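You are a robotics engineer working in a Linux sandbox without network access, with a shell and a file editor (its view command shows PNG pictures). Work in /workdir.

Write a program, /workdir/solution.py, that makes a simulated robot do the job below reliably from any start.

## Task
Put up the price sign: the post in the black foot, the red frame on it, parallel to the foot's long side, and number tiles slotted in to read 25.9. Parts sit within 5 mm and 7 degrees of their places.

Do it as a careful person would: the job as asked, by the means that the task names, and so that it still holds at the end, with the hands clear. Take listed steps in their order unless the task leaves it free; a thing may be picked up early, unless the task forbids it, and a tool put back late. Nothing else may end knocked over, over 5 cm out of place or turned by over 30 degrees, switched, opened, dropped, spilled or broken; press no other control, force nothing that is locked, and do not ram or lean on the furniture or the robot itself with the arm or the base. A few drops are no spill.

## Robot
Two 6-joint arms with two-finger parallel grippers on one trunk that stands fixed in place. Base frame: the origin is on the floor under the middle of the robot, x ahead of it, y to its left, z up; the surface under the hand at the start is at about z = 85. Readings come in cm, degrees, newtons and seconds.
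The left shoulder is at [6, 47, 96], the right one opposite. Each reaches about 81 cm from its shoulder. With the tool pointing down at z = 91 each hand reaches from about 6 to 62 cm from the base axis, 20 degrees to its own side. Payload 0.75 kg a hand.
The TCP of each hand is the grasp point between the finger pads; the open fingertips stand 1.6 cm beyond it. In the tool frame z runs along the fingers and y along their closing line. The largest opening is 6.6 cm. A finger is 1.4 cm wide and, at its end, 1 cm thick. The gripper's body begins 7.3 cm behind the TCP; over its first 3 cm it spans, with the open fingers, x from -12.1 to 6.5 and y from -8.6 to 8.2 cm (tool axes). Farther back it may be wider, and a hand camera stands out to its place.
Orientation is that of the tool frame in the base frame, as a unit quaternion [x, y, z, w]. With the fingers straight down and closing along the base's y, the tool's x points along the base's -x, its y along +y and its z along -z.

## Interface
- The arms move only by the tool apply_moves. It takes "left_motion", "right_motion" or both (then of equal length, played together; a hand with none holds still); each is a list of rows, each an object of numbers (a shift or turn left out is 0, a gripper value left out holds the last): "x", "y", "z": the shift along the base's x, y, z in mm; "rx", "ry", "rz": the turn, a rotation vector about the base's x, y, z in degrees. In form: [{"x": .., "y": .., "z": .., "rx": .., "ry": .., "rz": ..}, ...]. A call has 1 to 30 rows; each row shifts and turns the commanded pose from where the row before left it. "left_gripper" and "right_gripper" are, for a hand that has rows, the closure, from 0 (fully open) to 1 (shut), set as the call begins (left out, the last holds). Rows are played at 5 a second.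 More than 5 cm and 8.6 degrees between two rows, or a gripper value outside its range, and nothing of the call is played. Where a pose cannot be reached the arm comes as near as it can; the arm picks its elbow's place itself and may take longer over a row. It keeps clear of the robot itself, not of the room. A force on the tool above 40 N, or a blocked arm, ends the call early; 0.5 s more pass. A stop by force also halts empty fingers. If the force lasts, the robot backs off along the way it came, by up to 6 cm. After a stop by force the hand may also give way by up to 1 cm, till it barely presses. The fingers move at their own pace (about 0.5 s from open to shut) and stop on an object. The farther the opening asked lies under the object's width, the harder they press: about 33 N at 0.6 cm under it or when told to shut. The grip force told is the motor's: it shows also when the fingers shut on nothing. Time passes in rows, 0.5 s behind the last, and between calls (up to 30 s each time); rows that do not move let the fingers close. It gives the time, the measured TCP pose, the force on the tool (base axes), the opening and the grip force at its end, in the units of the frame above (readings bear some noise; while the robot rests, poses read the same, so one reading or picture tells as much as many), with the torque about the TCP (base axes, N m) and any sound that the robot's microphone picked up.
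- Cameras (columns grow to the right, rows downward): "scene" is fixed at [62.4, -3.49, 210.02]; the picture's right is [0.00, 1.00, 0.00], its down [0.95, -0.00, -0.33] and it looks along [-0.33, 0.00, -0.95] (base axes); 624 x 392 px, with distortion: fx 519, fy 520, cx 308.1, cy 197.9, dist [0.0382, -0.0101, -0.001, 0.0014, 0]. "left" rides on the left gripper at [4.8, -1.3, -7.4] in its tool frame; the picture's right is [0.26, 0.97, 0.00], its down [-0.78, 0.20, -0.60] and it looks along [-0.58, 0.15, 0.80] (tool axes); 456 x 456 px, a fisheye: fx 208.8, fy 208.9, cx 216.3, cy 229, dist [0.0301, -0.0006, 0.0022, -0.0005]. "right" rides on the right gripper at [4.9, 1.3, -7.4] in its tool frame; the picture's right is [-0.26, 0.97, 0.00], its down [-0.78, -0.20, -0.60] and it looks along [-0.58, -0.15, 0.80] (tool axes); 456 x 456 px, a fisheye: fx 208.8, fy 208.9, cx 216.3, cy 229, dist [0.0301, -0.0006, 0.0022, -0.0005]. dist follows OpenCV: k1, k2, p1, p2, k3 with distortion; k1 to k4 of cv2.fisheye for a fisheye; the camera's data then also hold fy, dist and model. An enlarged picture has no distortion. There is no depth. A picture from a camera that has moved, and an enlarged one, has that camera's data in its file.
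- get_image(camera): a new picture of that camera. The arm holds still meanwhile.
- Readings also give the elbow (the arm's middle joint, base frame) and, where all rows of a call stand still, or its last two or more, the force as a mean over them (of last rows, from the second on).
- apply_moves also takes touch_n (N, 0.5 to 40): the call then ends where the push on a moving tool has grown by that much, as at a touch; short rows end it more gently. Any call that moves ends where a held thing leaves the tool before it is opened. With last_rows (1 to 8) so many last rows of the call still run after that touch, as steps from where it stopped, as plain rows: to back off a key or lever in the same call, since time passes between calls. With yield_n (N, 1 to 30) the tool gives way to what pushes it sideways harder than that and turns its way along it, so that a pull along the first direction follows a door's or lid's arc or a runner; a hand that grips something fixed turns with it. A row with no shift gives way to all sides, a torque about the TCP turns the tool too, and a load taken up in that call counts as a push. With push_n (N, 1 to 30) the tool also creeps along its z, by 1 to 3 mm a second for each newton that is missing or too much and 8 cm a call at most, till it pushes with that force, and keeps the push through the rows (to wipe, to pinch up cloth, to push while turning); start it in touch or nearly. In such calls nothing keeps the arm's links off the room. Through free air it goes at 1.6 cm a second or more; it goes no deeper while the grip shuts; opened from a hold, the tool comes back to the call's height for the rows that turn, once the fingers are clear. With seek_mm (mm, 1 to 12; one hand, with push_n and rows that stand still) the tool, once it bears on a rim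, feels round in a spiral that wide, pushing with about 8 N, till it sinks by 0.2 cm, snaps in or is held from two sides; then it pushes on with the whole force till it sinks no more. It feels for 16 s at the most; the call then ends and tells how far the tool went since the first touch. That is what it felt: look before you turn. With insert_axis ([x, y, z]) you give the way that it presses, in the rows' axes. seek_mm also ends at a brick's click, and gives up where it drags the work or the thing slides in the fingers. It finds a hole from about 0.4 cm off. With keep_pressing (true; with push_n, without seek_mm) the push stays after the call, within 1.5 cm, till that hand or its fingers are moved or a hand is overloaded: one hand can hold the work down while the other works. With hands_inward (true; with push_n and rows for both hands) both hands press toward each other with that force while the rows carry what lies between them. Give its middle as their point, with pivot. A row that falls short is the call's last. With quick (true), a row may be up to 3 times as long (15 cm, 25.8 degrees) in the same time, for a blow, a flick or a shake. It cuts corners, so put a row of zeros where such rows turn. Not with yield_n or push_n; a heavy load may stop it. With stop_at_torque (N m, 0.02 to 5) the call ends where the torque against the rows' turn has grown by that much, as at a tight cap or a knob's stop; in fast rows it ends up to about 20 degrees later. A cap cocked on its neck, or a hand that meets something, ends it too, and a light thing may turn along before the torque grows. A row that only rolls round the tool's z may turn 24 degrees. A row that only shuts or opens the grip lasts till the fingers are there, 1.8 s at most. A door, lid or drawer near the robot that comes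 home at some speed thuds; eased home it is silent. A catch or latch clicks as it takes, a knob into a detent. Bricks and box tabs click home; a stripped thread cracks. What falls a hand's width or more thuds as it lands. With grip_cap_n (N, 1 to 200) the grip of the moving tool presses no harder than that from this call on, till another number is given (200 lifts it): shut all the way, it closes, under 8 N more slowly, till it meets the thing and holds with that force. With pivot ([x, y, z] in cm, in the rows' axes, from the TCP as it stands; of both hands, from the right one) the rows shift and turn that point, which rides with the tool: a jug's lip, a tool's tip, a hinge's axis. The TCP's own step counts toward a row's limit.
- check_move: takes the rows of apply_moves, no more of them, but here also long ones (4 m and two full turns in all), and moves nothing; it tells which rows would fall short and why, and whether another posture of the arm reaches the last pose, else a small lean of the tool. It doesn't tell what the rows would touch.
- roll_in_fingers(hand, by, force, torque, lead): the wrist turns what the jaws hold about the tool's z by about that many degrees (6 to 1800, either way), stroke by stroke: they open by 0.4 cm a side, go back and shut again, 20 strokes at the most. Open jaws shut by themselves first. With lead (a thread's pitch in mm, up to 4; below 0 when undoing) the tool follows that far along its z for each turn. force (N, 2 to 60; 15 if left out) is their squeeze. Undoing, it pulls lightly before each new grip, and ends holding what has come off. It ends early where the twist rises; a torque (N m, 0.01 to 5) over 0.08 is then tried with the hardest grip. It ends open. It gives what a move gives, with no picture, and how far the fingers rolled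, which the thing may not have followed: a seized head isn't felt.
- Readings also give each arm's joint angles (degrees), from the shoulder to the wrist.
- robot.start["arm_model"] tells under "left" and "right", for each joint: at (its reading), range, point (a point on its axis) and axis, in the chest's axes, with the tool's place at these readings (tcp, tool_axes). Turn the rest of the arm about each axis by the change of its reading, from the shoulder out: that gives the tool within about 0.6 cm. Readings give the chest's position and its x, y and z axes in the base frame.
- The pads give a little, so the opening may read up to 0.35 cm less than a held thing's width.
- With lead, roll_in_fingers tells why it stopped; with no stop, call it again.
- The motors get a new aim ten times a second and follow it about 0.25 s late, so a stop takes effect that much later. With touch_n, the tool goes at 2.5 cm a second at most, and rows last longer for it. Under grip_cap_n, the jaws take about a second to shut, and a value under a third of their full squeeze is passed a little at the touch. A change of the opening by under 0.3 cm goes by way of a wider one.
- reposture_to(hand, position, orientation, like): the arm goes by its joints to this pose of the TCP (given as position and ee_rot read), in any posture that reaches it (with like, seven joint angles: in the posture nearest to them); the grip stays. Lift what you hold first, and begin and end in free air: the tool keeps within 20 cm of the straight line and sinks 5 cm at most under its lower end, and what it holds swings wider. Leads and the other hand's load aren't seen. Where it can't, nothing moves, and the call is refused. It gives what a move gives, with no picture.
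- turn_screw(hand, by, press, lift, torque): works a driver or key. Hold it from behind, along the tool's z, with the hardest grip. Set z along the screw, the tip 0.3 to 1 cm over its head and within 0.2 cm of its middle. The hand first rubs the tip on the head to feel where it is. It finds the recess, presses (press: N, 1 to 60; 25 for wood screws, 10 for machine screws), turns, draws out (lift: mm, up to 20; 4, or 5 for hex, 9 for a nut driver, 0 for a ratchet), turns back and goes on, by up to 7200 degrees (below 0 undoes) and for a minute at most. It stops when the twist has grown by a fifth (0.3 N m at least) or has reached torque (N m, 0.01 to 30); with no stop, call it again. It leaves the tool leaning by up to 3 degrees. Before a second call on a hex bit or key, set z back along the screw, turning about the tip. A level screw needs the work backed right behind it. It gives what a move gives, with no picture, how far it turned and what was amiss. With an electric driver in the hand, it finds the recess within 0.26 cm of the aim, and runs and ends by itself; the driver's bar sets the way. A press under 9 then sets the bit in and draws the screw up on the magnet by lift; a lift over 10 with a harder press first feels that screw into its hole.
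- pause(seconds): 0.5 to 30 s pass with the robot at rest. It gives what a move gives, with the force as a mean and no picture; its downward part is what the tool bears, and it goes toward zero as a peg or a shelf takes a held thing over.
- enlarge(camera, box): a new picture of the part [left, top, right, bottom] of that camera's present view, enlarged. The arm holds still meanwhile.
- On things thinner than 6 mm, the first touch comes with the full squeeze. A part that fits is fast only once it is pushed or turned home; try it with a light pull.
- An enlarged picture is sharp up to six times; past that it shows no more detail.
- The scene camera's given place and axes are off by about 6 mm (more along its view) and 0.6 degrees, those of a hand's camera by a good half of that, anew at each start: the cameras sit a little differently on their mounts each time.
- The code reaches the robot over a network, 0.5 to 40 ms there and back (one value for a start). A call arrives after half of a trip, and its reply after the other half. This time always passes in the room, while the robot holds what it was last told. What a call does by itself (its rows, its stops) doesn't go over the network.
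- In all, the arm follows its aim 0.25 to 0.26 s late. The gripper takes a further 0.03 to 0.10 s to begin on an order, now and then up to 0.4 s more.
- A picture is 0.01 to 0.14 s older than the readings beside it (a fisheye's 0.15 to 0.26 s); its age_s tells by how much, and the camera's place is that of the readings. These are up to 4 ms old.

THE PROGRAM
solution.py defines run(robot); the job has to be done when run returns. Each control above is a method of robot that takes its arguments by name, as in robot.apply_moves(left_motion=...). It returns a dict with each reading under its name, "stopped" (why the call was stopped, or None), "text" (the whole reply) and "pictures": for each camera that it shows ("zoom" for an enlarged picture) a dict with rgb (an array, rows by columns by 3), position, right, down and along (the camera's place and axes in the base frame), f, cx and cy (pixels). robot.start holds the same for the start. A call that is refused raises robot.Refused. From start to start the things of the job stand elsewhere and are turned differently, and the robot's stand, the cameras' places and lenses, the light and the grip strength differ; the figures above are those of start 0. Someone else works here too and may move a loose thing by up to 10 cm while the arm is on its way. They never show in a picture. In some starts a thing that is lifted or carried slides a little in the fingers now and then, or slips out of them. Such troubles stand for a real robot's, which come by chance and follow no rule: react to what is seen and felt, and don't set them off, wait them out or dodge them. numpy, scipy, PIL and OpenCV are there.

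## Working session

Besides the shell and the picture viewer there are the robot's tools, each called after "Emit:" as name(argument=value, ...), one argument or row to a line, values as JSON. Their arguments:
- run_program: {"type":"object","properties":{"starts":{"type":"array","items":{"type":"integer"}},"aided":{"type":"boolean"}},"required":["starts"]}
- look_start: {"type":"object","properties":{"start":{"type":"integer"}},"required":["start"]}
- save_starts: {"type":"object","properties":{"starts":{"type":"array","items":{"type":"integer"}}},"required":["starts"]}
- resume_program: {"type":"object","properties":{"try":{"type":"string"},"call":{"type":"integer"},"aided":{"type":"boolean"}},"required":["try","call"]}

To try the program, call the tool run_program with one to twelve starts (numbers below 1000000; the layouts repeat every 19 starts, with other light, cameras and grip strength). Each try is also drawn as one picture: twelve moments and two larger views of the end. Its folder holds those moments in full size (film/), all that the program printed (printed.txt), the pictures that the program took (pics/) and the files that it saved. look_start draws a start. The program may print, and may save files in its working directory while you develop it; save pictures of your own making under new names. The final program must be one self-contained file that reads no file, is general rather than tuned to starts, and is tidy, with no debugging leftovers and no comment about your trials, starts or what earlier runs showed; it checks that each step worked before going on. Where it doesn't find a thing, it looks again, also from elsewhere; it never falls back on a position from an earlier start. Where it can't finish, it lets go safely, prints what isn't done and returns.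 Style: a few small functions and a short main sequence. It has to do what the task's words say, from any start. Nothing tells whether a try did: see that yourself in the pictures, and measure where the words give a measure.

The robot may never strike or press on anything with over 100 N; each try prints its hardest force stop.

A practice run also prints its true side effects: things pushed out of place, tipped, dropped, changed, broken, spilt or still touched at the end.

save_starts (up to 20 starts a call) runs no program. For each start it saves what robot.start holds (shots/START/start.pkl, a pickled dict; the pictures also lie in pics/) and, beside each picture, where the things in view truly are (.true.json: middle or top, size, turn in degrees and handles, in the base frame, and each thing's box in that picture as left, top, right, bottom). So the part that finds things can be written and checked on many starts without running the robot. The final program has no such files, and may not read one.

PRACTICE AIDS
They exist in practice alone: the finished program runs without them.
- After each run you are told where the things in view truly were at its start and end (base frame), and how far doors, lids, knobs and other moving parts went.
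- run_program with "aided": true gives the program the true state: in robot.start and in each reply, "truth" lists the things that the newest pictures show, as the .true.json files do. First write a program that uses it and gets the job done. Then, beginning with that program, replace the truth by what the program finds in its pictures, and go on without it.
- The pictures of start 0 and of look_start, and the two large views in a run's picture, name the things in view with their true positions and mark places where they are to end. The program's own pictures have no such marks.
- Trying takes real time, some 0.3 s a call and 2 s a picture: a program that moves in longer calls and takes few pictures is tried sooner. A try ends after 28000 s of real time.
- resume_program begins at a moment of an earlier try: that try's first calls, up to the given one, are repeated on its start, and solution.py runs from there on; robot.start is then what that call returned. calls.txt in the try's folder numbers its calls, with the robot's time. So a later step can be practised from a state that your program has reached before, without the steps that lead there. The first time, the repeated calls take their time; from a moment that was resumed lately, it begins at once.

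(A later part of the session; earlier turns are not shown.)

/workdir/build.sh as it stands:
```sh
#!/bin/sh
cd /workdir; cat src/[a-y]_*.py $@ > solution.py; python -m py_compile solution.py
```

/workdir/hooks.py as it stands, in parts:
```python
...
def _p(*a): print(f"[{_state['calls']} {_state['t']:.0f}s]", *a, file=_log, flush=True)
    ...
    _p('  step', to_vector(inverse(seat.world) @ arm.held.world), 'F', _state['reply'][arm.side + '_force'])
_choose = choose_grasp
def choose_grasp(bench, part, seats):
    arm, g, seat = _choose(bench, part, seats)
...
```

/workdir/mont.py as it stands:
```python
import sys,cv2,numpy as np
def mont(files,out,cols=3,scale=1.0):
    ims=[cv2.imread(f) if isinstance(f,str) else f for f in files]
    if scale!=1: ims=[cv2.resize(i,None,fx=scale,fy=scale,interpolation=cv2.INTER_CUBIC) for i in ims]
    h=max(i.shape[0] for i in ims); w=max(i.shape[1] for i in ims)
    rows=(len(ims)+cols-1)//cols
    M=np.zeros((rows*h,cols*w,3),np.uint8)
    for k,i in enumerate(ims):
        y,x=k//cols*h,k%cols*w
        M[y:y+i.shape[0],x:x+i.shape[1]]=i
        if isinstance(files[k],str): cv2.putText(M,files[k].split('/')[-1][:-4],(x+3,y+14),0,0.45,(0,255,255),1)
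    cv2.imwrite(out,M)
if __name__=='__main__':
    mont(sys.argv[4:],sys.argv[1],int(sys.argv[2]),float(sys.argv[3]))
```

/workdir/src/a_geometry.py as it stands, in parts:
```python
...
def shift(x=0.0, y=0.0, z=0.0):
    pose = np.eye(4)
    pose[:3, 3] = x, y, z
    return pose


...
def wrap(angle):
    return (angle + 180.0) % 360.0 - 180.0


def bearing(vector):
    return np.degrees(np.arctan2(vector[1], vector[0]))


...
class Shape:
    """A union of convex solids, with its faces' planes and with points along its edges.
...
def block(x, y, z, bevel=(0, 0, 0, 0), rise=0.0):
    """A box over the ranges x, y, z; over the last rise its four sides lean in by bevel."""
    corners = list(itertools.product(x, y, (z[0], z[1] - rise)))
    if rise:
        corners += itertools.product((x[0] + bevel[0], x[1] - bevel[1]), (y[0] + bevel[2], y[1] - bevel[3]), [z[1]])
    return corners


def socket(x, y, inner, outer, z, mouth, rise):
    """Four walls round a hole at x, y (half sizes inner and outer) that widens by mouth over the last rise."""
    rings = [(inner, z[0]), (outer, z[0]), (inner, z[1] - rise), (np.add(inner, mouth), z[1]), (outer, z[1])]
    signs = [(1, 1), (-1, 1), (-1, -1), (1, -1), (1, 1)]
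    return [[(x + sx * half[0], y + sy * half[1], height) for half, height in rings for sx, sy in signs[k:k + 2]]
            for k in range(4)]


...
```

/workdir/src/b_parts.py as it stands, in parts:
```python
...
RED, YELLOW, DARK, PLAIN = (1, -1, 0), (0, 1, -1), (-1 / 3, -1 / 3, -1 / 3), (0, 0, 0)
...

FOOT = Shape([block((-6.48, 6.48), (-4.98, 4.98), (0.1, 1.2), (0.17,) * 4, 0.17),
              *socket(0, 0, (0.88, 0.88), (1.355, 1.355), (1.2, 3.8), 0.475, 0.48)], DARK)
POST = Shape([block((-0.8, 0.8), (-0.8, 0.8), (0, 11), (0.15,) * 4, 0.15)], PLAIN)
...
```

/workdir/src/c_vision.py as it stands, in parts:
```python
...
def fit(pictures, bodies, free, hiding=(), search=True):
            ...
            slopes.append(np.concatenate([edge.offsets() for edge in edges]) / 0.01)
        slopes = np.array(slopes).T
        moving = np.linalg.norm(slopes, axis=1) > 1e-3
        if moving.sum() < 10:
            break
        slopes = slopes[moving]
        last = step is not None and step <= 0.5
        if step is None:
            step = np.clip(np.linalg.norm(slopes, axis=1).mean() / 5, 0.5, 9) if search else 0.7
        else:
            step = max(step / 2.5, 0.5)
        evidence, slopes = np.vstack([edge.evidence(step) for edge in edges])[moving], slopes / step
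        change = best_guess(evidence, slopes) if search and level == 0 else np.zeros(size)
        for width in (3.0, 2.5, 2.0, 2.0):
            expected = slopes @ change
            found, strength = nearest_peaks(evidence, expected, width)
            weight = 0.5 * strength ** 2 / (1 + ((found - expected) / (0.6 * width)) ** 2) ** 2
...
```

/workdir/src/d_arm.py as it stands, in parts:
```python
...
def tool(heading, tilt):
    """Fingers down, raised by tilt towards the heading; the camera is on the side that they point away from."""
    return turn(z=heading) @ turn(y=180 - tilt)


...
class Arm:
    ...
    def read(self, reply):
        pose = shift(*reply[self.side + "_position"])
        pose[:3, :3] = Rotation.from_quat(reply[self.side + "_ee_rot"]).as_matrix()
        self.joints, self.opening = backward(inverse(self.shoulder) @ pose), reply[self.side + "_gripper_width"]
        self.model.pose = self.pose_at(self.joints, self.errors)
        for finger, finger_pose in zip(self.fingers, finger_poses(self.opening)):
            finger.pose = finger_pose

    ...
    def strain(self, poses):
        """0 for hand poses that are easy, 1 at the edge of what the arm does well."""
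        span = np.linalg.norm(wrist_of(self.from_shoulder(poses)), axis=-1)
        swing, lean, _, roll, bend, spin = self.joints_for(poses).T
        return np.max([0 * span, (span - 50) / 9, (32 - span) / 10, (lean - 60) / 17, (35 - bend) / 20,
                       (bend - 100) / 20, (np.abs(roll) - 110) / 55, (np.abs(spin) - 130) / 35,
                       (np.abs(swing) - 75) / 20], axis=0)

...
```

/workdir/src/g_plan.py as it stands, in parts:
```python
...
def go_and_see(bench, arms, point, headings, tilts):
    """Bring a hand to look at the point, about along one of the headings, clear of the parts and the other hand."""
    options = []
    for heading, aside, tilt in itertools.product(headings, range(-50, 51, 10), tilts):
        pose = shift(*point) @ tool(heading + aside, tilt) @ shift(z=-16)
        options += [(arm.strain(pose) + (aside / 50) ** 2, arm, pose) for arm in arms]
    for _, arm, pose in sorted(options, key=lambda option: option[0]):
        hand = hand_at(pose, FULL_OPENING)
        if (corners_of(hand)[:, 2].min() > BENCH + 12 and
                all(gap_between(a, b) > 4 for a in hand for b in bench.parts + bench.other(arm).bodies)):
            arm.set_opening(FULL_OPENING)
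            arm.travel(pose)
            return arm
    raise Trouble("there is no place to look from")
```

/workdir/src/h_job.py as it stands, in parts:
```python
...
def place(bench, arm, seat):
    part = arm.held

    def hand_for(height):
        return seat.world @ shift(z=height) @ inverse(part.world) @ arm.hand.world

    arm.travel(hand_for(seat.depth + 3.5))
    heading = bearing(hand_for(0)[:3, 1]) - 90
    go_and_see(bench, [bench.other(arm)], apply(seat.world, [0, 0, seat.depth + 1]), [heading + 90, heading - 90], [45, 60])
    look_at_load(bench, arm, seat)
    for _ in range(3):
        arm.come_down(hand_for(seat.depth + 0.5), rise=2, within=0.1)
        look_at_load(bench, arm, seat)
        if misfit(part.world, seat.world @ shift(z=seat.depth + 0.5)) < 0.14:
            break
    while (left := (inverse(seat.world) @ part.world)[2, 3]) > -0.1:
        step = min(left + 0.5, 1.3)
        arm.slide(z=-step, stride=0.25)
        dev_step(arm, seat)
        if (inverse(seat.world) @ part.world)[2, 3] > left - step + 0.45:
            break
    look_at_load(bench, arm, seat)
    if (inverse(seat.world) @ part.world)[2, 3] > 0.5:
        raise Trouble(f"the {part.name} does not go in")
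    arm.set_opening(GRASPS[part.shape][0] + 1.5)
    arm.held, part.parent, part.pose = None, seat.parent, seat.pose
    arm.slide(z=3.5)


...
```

View /workdir/tmp/m.png

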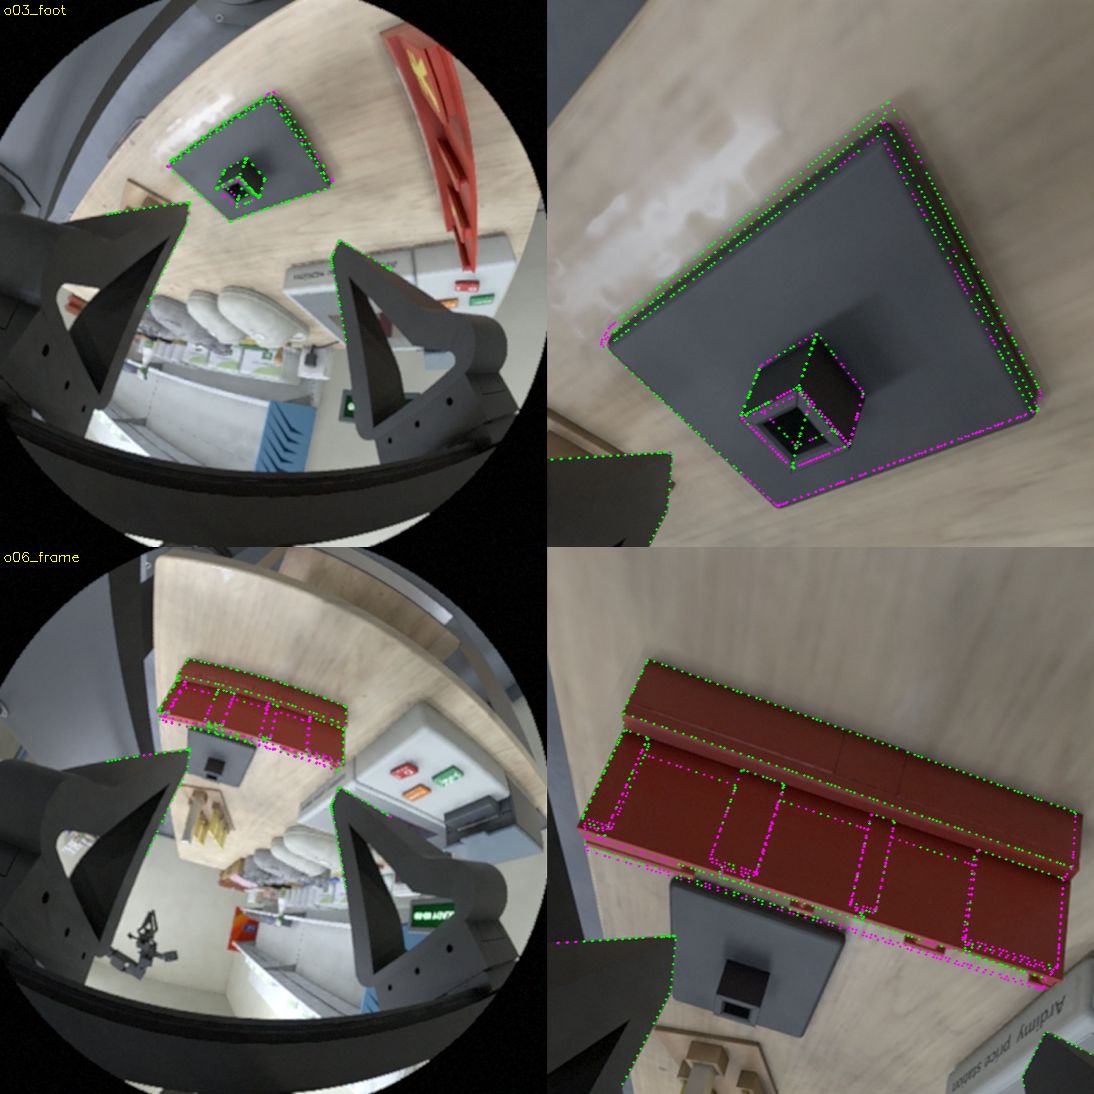

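```bash
cd /workdir; python - <<'EOF'
s=open('src/b_parts.py').read()
s=s.replace('''FOOT = Shape([block((-6.48, 6.48), (-4.98, 4.98), (0.1, 1.2), (0.17,) * 4, 0.17),
              *socket(0, 0, (0.88, 0.88), (1.355, 1.355), (1.2, 3.8), 0.475, 0.48)], DARK)''','''FOOT = Shape([block((-6.48, 6.48), (-4.98, 4.98), (0.8, 1.2), (0.17,) * 4, 0.17),
              *socket(0, 0, (0.88, 0.88), (1.355, 1.355), (1.2, 3.8), 0.475, 0.48)], DARK,
             rough=[block((-6.48, 6.48), (-4.98, 4.98), (0, 0.8))])''')
open('src/b_parts.py','w').write(s)
s=open('src/c_vision.py').read()
s=s.replace("if search else 0.7","if search else 1.5")
open('src/c_vision.py','w').write(s)
s=open('src/g_plan.py').read()
s=s.replace('''    for heading, aside, tilt in itertools.product(headings, range(-50, 51, 10), tilts):
        pose = shift(*point) @ tool(heading + aside, tilt) @ shift(z=-16)
        options += [(arm.strain(pose) + (aside / 50) ** 2, arm, pose) for arm in arms]''','''    for heading, aside, tilt, distance in itertools.product(headings, range(-60, 61, 10), tilts, (16, 21, 26)):
        pose = shift(*point) @ tool(heading + aside, tilt) @ shift(z=-distance)
        options += [(max(arm.strain(pose), 0.5) ** 2 + (aside / 50) ** 2 + distance / 30, arm, pose) for arm in arms]''')
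open('src/g_plan.py','w').write(s)
s=open('src/h_job.py').read()
s=s.replace("[heading + 90, heading - 90], [45, 60])","[heading + 90, heading - 90], [50, 60, 40])")
open('src/h_job.py','w').write(s)
s=open('hooks.py').read()
s=s.replace("_choose = choose_grasp\n","""_see = go_and_see
def go_and_see(bench, arms, point, headings, tilts):
    arm = _see(bench, arms, point, headings, tilts); w = arm.hand.world
    _p('  see', arm.side, 'aside %.0f tilt %.0f dist %.0f strain %.2f' % (min(abs(wrap(bearing(w[:3, 1]) - 90 - h)) for h in headings), np.degrees(np.arccos(-w[2, 2])), np.linalg.norm(w[:3, 3] - point), arm.strain(w)))
    return arm
_choose = choose_grasp
""")
open('hooks.py','w').write(s)
EOF
./build.sh hooks.py
```

```text
(no output)
```

Emit:
run_program(
  starts=[0],
  aided=true,
)

```text
start 0: the program ran to its end; ended at 214 s after 115 calls; force stops 0; side effects: sign frame is still touched; picture: runs/018_start0/film.png
truly, at the start (base frame, cm): sign foot middle [33.4, 2.4, 86.9], turned 90.0 degrees; sign post middle [31.7, -12.1, 91.1], turned -72.0 degrees; price frame middle [36.3, 19.0, 88.8], turned 3.0 degrees; number two tile middle [34.5, -30.1, 88.9], turned -72.0 degrees; number five tile middle [36.0, -16.6, 88.9], turned -72.0 degrees; number nine tile middle [39.8, -28.4, 88.9], turned -72.0 degrees; number eight tile middle [30.7, -18.3, 88.9], turned -72.0 degrees; number one tile middle [32.6, -24.2, 88.9], turned -72.0 degrees; number four tile middle [37.9, -22.5, 88.9], turned -72.0 degrees; tile holder middle [34.7, -21.5, 86.2], turned -72.0 degrees; power switch middle [52.7, 20.5, 90.0], turned to 10.0 degrees (shut -10.0, open 10.0); clear key middle [57.5, 18.0, 89.9], slid to -0.0 (shut 0.0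, open 0.3); print key middle [57.5, 23.0, 89.9], slid to -0.0 (shut 0.0, open 0.3); price station middle [66.5, 11.5, 95.7], turned -90.0 degrees; left bench drawer middle [42.2, -21.2, 69.1], slid to 0.0 (shut 0.0, open 38.0); right-foot cream plush mule middle [67.0, -17.6, 88.8], turned -87.0 degrees
truly, at the end (base frame, cm): sign foot middle [33.4, 2.4, 86.9], turned 90.0 degrees; sign post middle [33.4, 2.3, 91.7], turned 1.0 degrees; price frame middle [33.8, 2.0, 101.0], turned -89.0 degrees; number two tile middle [34.5, -30.1, 88.9], turned -72.0 degrees; number five tile middle [36.0, -16.6, 88.9], turned -72.0 degrees; number nine tile middle [39.8, -28.4, 88.9], turned -72.0 degrees; number eight tile middle [30.7, -18.3, 88.9], turned -72.0 degrees; power switch middle [52.7, 20.5, 90.0], turned to 10.0 degrees (shut -10.0, open 10.0); number four tile middle [37.9, -22.5, 88.9], turned -72.0 degrees; tile holder middle [34.6, -21.5, 86.2], turned -72.0 degrees; clear key middle [57.5, 18.0, 89.9], slid to -0.0 (shut 0.0, open 0.3); number one tile middle [32.6, -24.2, 88.9], turned -72.0 degrees; print key middle [57.5, 23.0, 89.9], slid to -0.0 (shut 0.0, open 0.3); price station middle [66.5, 11.5, 95.7], turned -90.0 degrees; right-foot cream plush mule middle [67.0, -17.6, 88.8], turned -87.0 degrees; left bench drawer middle [42.2, -21.2, 69.1], slid to 0.0 (shut 0.0, open 38.0)
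truly, parts that move: power switch turns from -10 (shut) to 10 (open) degrees: 10 at the start, 10 to 10 on the way, 10 at the end; clear key slides from 0 (shut) to 3 (open) mm: -0 at the start, -0 to -0 on the way, -0 at the end; print key slides from 0 (shut) to 3 (open) mm: -0 at the start, -0 to -0 on the way, -0 at the end; left bench drawer slides from 0 (shut) to 380 (open) mm: 0 at the start, 0 to 0 on the way, 0 at the end; printer lid turns from 0 (shut) to 105 (open) degrees: -0 at the start, -0 to -0 on the way, -0 at the end
TROUBLE the frame does not go in
```

```bash
cd /workdir; cat runs/018_start0/log.txt | tail -n +8
```

```text
[27 47s] look right holder o05 hand [ 0.04  0.19 -0.10  0.12  0.47 -0.02] sd [0.5, 0.4, 0.4, 0.8, 0.9, 0.8] ['0.84', '0.91']
[30 58s]   see left aside 0 tilt 35 dist 17 strain 0.00
[33 60s] look left frame o06 hand [ 0.05  0.25 -0.05  1.00  2.45 -1.45] sd [0.5, 0.5, 0.4, 1.0, 1.3, 1.0] ['0.76', '0.67']
[34 66s] GRASP post right [0.00 0.00 9.60] heading 90 tilt 35 effort 0.32
[35 67s]   opening right 3.80 -> 3.78
[39 73s] look right holder o07 hand [ 0.04  0.08  0.06  0.08  0.25 -0.07] sd [0.4, 0.4, 0.4, 0.7, 0.8, 0.7] ['0.91', '0.97']
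[40 79s]   down right calls 1 [-0.11 -0.15 -0.18] 0.19
[43 80s] look right holder o08 hand [ 0.01  0.04 -0.01  0.00  0.19 -0.03] sd [0.4, 0.4, 0.4, 0.7, 0.7, 0.7] ['0.94', '0.98']
[44 85s]   down right calls 1 [-0.02  0.02  0.07] 0.04
[45 86s]   opening right 0.00 -> 1.46
[49 102s]   see left aside 9 tilt 41 dist 26 strain 0.90
[54 103s] load post o09 off [-0.38 -0.26  3.55 -0.40  1.61  0.83] grip [ 0.12  0.00  0.02 -0.43 -0.26  0.06] true-est [ 0.03 -0.03 -0.25] yaw 0 tilts 2 0
[54 103s]      hands [-0.16 -0.06 -0.21  0.28  0.32 -0.02] [-0.16  0.35 -0.34 -0.25  0.72 -0.48] 0.94/0.94 0.96/0.79 1.00/0.81 0.96/0.88
[57 115s]   down right calls 3 [-0.04  0.01 -0.02] 0.04
[62 116s] load post o10 off [ 0.02  0.02  0.39 -0.04 -0.10  0.41] grip [ 0.10 -0.00  0.05 -0.45 -0.37  0.06] true-est [-0.03  0.01 -0.19] yaw 1 tilts 0 0
[62 116s]      hands [-0.13 -0.10 -0.18  0.28  0.41 -0.10] [-0.10  0.27 -0.08 -0.29  0.51 -0.65] 1.00/0.91 0.98/0.53 1.00/0.94 0.90/0.88
[63 121s]   step [-0.02  0.02  1.78 -0.04 -0.10  0.44] F [1.1, 0.4, 3.5]
[64 124s]   step [-0.03  0.02  0.45 -0.19 -0.14  0.63] F [0.7, 0.6, 4.7]
[65 126s]   step [ 0.03  0.28  0.10  0.65 -0.23  0.37] F [2.2, 0.2, 9.9]
[70 126s] load post o11 off [-0.03  0.02 -2.58 -1.15 -0.05 -0.02] grip [ 0.08 -0.01  0.04 -0.59  1.75  0.48] true-est [-0.03 -0.04 -0.02] yaw 1 tilts 1 0
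[70 126s]      hands [-0.13 -0.05 -0.07  0.49  0.09 -0.12] [-0.18  0.54 -0.38  0.38  0.78 -0.59] 0.94/0.97 0.91/0.75 0.55/0.95 0.95/0.89
[71 131s]   opening right 3.10 -> 3.09
[72 134s] GRASP frame left [-1.10  0.00  6.30] heading 0 tilt 30 effort 0.33
[74 143s]   opening left 3.35 -> 3.39
[78 147s] look left frame o12 hand [-0.10  0.05  0.18 -0.19  0.38 -0.03] sd [0.4, 0.4, 0.4, 0.7, 0.7, 0.7] ['0.97', '1.00']
[79 153s]   down left calls 1 [-0.12  0.10 -0.01] 0.15
[82 154s] look left frame o13 hand [-0.12 -0.03  0.17 -0.38  0.51  0.01] sd [0.4, 0.4, 0.4, 0.7, 0.7, 0.7] ['0.86', '0.62']
[83 160s]   down left calls 1 [0.01 0.06 0.08] 0.07
[84 161s]   opening left 0.00 -> 1.07
[88 178s]   see right aside 9 tilt 61 dist 16 strain 0.92
[93 179s] load frame o14 off [-0.21 -0.49  2.36 -2.10  1.45 -0.90] grip [0.13 0.01 0.15 0.71 0.15 0.02] true-est [-0.06  0.02 -0.11] yaw 1 tilts 3 0
[93 179s]      hands [-0.05  0.09 -0.25  0.26  0.04 -0.07] [-0.01  0.01  0.09  0.06  0.19 -0.03] 0.97/0.94 0.97/0.85 0.61/0.95 0.71/0.97
[97 193s]   down left calls 4 [-0.04 -0.00 -0.01] 0.04
[102 194s] load frame o15 off [-0.08 -0.18  0.37  0.30  0.01 -0.08] grip [ 0.13 -0.00  0.14  0.74  0.20  0.04] true-est [-0.04 -0.04 -0.13] yaw 0 tilts 1 0
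[102 194s]      hands [ 0.04  0.05 -0.20  0.17  0.02 -0.20] [ 0.33  0.05  0.25  0.27  0.00 -0.47] 1.00/0.95 0.94/0.96 0.66/0.96 0.92/0.98
[104 204s]   down left calls 2 [ 0.06  0.00 -0.06] 0.06
[109 205s] load frame o16 off [-0.00  0.14  0.47 -0.47  0.03  0.04] grip [ 0.13 -0.01  0.13  0.72  0.17  0.08] true-est [-0.06  0.03 -0.12] yaw 1 tilts 1 0
[109 205s]      hands [ 0.03  0.10 -0.25  0.33  0.01 -0.11] [ 0.30  0.09  0.28  0.39  0.36 -0.50] 1.00/0.96 0.94/1.00 0.74/0.95 0.93/0.98
[110 211s]   step [ 0.39  0.31  2.41 -0.27 -1.18  0.22] F [4.3, -4.9, 10.5]
[115 212s] load frame o17 off [ 0.11  0.07 -0.00 -0.11 -2.91  0.54] grip [ 0.13 -0.00  0.14  0.82  0.20  0.03] true-est [-0.06 -0.09 -0.03] yaw -1 tilts 1 2
[115 212s]      hands [ 0.07  0.20 -0.14  0.91 -0.11 -0.88] [ 0.42  0.09  0.48  0.34  0.32 -0.87] 1.00/0.95 0.95/0.98 0.95/0.97 0.86/0.91
[115 212s] TROUBLE the frame does not go in
```

```bash
cd /workdir; ls runs/018_start0/pics | tail -12; python mont.py tmp/m.png 1 0.8 runs/018_start0/o17*.jpg
```

```text
133_zoom.json
133_zoom.png
134_zoom.json
134_zoom.png
138_right.json
138_right.png
139_left.json
139_left.png
140_zoom.json
140_zoom.png
141_zoom.json
141_zoom.png
```

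View /workdir/tmp/m.png

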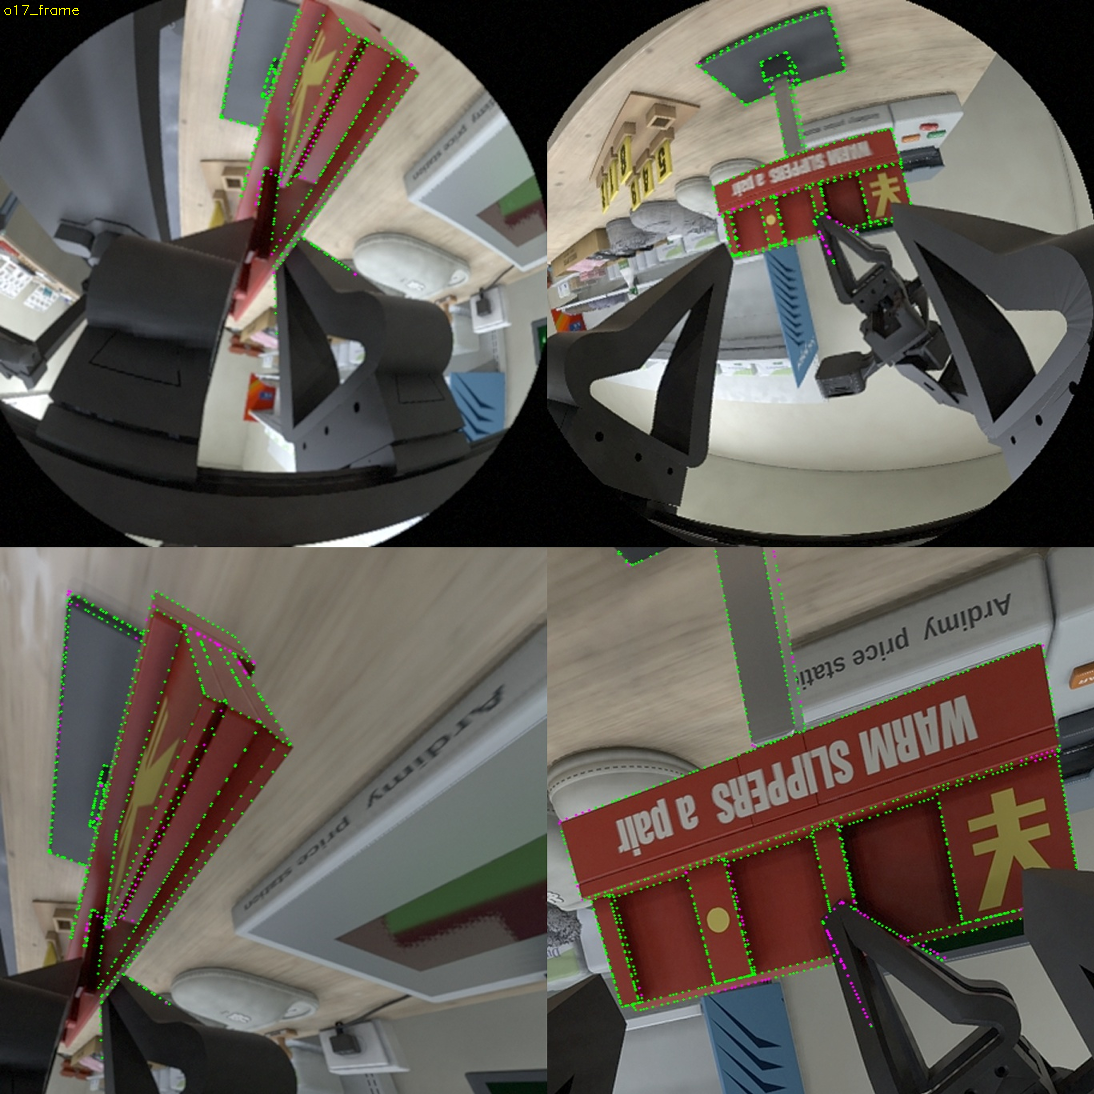

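```bash
cd /workdir; tail -32 runs/018_start0/calls.txt | cut -c1-150; cat > solution.py <<'EOF'
def run(robot):
    robot.apply_moves(left_motion=[{"z":20}]*5+[{"x":0}]*3)
    robot.pause(seconds=0.5)
    robot.get_image(camera="right")
    robot.enlarge(camera="right",box=[150,170,290,310])
    robot.enlarge(camera="right",box=[180,220,260,300])
EOF
```

```text
84 160.9 s apply_moves
85 163.4 s apply_moves
86 169.8 s apply_moves
87 171.4 s apply_moves
88 177.7 s apply_moves
89 178.8 s pause
90 178.8 s get_image
91 179.4 s get_image
92 180.3 s enlarge
93 180.3 s enlarge
94 183.9 s apply_moves
95 187.8 s apply_moves
96 189.3 s apply_moves
97 193.3 s apply_moves
98 194.3 s pause
99 194.3 s get_image
100 194.9 s get_image
101 195.9 s enlarge
102 195.9 s enlarge
103 200.0 s apply_moves
104 203.9 s apply_moves
105 204.9 s pause
106 204.9 s get_image
107 205.5 s get_image
108 206.5 s enlarge
109 206.6 s enlarge
110 211.1 s apply_moves
111 212.1 s pause
112 212.1 s get_image
113 212.7 s get_image
114 213.7 s enlarge
115 213.7 s enlarge
```

Emit:
resume_program(
  try="018_start0",
  call=109,
)

```text
start 0: the program ran to its end; ended at 210 s after 5 calls; force stops 0; side effects: sign frame is still touched; picture: runs/019_start0/film.png
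truly, at the start (base frame, cm): sign foot middle [33.4, 2.4, 86.9], turned 90.0 degrees; sign post middle [31.7, -12.1, 91.1], turned -72.0 degrees; price frame middle [36.3, 19.0, 88.8], turned 3.0 degrees; number two tile middle [34.5, -30.1, 88.9], turned -72.0 degrees; number five tile middle [36.0, -16.6, 88.9], turned -72.0 degrees; number nine tile middle [39.8, -28.4, 88.9], turned -72.0 degrees; number eight tile middle [30.7, -18.3, 88.9], turned -72.0 degrees; number one tile middle [32.6, -24.2, 88.9], turned -72.0 degrees; number four tile middle [37.9, -22.5, 88.9], turned -72.0 degrees; tile holder middle [34.7, -21.5, 86.2], turned -72.0 degrees; power switch middle [52.7, 20.5, 90.0], turned to 10.0 degrees (shut -10.0, open 10.0); clear key middle [57.5, 18.0, 89.9], slid to -0.0 (shut 0.0, open 0.3); print key middle [57.5, 23.0, 89.9], slid to -0.0 (shut 0.0, open 0.3); price station middle [66.5, 11.5, 95.7], turned -90.0 degrees; left bench drawer middle [42.2, -21.2, 69.1], slid to 0.0 (shut 0.0, open 38.0); right-foot cream plush mule middle [67.0, -17.6, 88.8], turned -87.0 degrees
truly, at the end (base frame, cm): sign foot middle [33.4, 2.4, 86.9], turned 90.0 degrees; sign post middle [33.4, 2.4, 91.7], turned 0.0 degrees; price frame middle [33.8, 2.3, 111.1], turned -90.0 degrees; number two tile middle [34.5, -30.1, 88.9], turned -72.0 degrees; number five tile middle [36.0, -16.6, 88.9], turned -72.0 degrees; number nine tile middle [39.8, -28.4, 88.9], turned -72.0 degrees; number eight tile middle [30.7, -18.3, 88.9], turned -72.0 degrees; power switch middle [52.7, 20.5, 90.0], turned to 10.0 degrees (shut -10.0, open 10.0); number one tile middle [32.6, -24.2, 88.9], turned -72.0 degrees; number four tile middle [37.9, -22.5, 88.9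], turned -72.0 degrees; tile holder middle [34.6, -21.5, 86.2], turned -72.0 degrees; clear key middle [57.5, 18.0, 89.9], slid to -0.0 (shut 0.0, open 0.3); print key middle [57.5, 23.0, 89.9], slid to -0.0 (shut 0.0, open 0.3); price station middle [66.5, 11.5, 95.7], turned -90.0 degrees
truly, parts that move: power switch turns from -10 (shut) to 10 (open) degrees: 10 at the start, 10 to 10 on the way, 10 at the end; clear key slides from 0 (shut) to 3 (open) mm: -0 at the start, -0 to -0 on the way, -0 at the end; print key slides from 0 (shut) to 3 (open) mm: -0 at the start, -0 to -0 on the way, -0 at the end; left bench drawer slides from 0 (shut) to 380 (open) mm: 0 at the start, 0 to 0 on the way, 0 at the end; printer lid turns from 0 (shut) to 105 (open) degrees: -0 at the start, -0 to -0 on the way, -0 at the end
```

```bash
cd /workdir; ls runs/019_start0/pics; python mont.py tmp/m.png 3 1 runs/019_start0/pics/*zoom.png runs/018_start0/pics/141_zoom.png
```

```text
135_zoom.json
135_zoom.png
138_right.json
138_right.png
139_zoom.json
139_zoom.png
140_zoom.json
140_zoom.png
```

View /workdir/tmp/m.png

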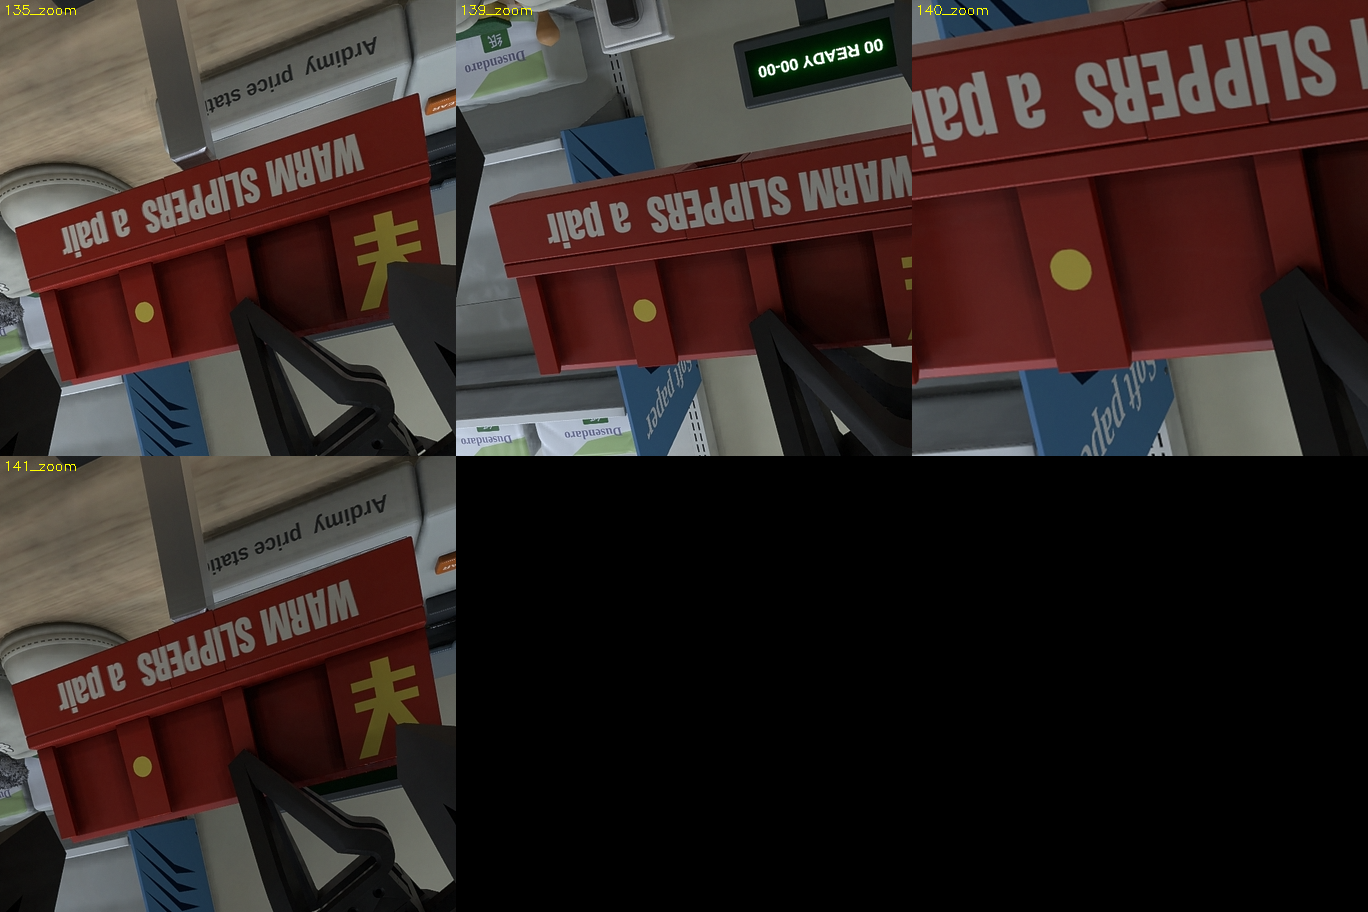

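```bash
cd /workdir; cat > solution.py <<'EOF'
def run(robot):
    robot.apply_moves(left_motion=[{"z":20}]*4+[{"ry":7,"x":5}]*7+[{"x":0}]*3)
    robot.pause(seconds=0.5)
    robot.get_image(camera="right")
    robot.enlarge(camera="right",box=[130,130,310,310])
    robot.enlarge(camera="right",box=[180,190,260,270])
EOF
```

```text
(no output)
```

Emit:
resume_program(
  try="018_start0",
  call=109,
)

```text
start 0: the program ran to its end; ended at 210 s after 5 calls; force stops 0; side effects: sign frame is still touched; picture: runs/020_start0/film.png
truly, at the start (base frame, cm): sign foot middle [33.4, 2.4, 86.9], turned 90.0 degrees; sign post middle [31.7, -12.1, 91.1], turned -72.0 degrees; price frame middle [36.3, 19.0, 88.8], turned 3.0 degrees; number two tile middle [34.5, -30.1, 88.9], turned -72.0 degrees; number five tile middle [36.0, -16.6, 88.9], turned -72.0 degrees; number nine tile middle [39.8, -28.4, 88.9], turned -72.0 degrees; number eight tile middle [30.7, -18.3, 88.9], turned -72.0 degrees; number one tile middle [32.6, -24.2, 88.9], turned -72.0 degrees; number four tile middle [37.9, -22.5, 88.9], turned -72.0 degrees; tile holder middle [34.7, -21.5, 86.2], turned -72.0 degrees; power switch middle [52.7, 20.5, 90.0], turned to 10.0 degrees (shut -10.0, open 10.0); clear key middle [57.5, 18.0, 89.9], slid to -0.0 (shut 0.0, open 0.3); print key middle [57.5, 23.0, 89.9], slid to -0.0 (shut 0.0, open 0.3); price station middle [66.5, 11.5, 95.7], turned -90.0 degrees; left bench drawer middle [42.2, -21.2, 69.1], slid to 0.0 (shut 0.0, open 38.0); right-foot cream plush mule middle [67.0, -17.6, 88.8], turned -87.0 degrees
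truly, at the end (base frame, cm): sign foot middle [33.4, 2.4, 86.9], turned 90.0 degrees; sign post middle [33.4, 2.4, 91.7], turned 0.0 degrees; price frame middle [34.3, 2.5, 109.6], turned -89.0 degrees; number two tile middle [34.5, -30.1, 88.9], turned -72.0 degrees; number five tile middle [36.0, -16.6, 88.9], turned -72.0 degrees; number nine tile middle [39.8, -28.4, 88.9], turned -72.0 degrees; number eight tile middle [30.7, -18.3, 88.9], turned -72.0 degrees; power switch middle [52.7, 20.5, 90.0], turned to 10.0 degrees (shut -10.0, open 10.0); clear key middle [57.5, 18.0, 89.9], slid to -0.0 (shut 0.0, open 0.3); number four tile middle [37.9, -22.5, 88.9], turned -72.0 degrees; number one tile middle [32.6, -24.2, 88.9], turned -72.0 degrees; print key middle [57.5, 23.0, 89.9], slid to -0.0 (shut 0.0, open 0.3); tile holder middle [34.6, -21.5, 86.2], turned -72.0 degrees; price station middle [66.5, 11.5, 95.7], turned -90.0 degrees; right-foot cream plush mule middle [67.0, -17.6, 88.8], turned -87.0 degrees
truly, parts that move: power switch turns from -10 (shut) to 10 (open) degrees: 10 at the start, 10 to 10 on the way, 10 at the end; clear key slides from 0 (shut) to 3 (open) mm: -0 at the start, -0 to -0 on the way, -0 at the end; print key slides from 0 (shut) to 3 (open) mm: -0 at the start, -0 to -0 on the way, -0 at the end; left bench drawer slides from 0 (shut) to 380 (open) mm: 0 at the start, 0 to 0 on the way, 0 at the end
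```

```bash
cd /workdir; python mont.py tmp/m.png 2 1.3 runs/020_start0/pics/139_zoom.png runs/020_start0/pics/140_zoom.png
```

```text
[ WARN:0@0.031] global loadsave.cpp:275 findDecoder imread_('runs/020_start0/pics/139_zoom.png'): can't open/read file: check file path/integrity
Traceback (most recent call last):
  File "/workdir/mont.py", line 14, in <module>
    mont(sys.argv[4:],sys.argv[1],int(sys.argv[2]),float(sys.argv[3]))
    ~~~~^^^^^^^^^^^^^^^^^^^^^^^^^^^^^^^^^^^^^^^^^^^^^^^^^^^^^^^^^^^^^^
  File "/workdir/mont.py", line 4, in mont
    if scale!=1: ims=[cv2.resize(i,None,fx=scale,fy=scale,interpolation=cv2.INTER_CUBIC) for i in ims]
                      ~~~~~~~~~~^^^^^^^^^^^^^^^^^^^^^^^^^^^^^^^^^^^^^^^^^^^^^^^^^^^^^^^^
cv2.error: OpenCV(4.12.0) /io/opencv/modules/imgproc/src/resize.cpp:4208: error: (-215:Assertion failed) !ssize.empty() in function 'resize'
```

View /workdir/tmp/m.png

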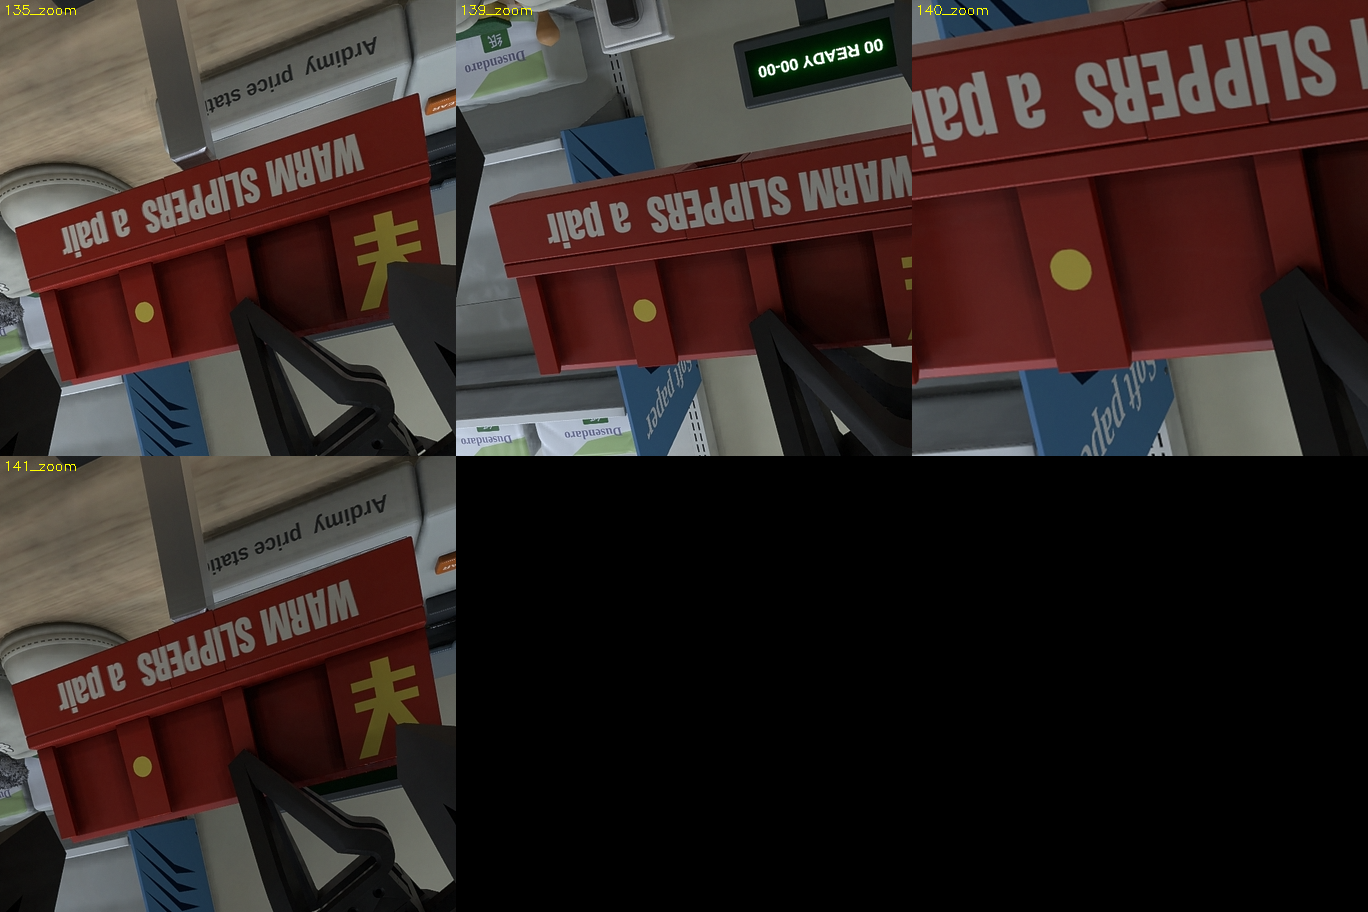

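```bash
cd /workdir; ls runs/020_start0/pics; python mont.py tmp/m.png 2 1.1 $(ls runs/020_start0/pics/*zoom.png | tail -2)
```

```text
136_zoom.json
136_zoom.png
139_right.json
139_right.png
140_zoom.json
140_zoom.png
141_zoom.json
141_zoom.png
```

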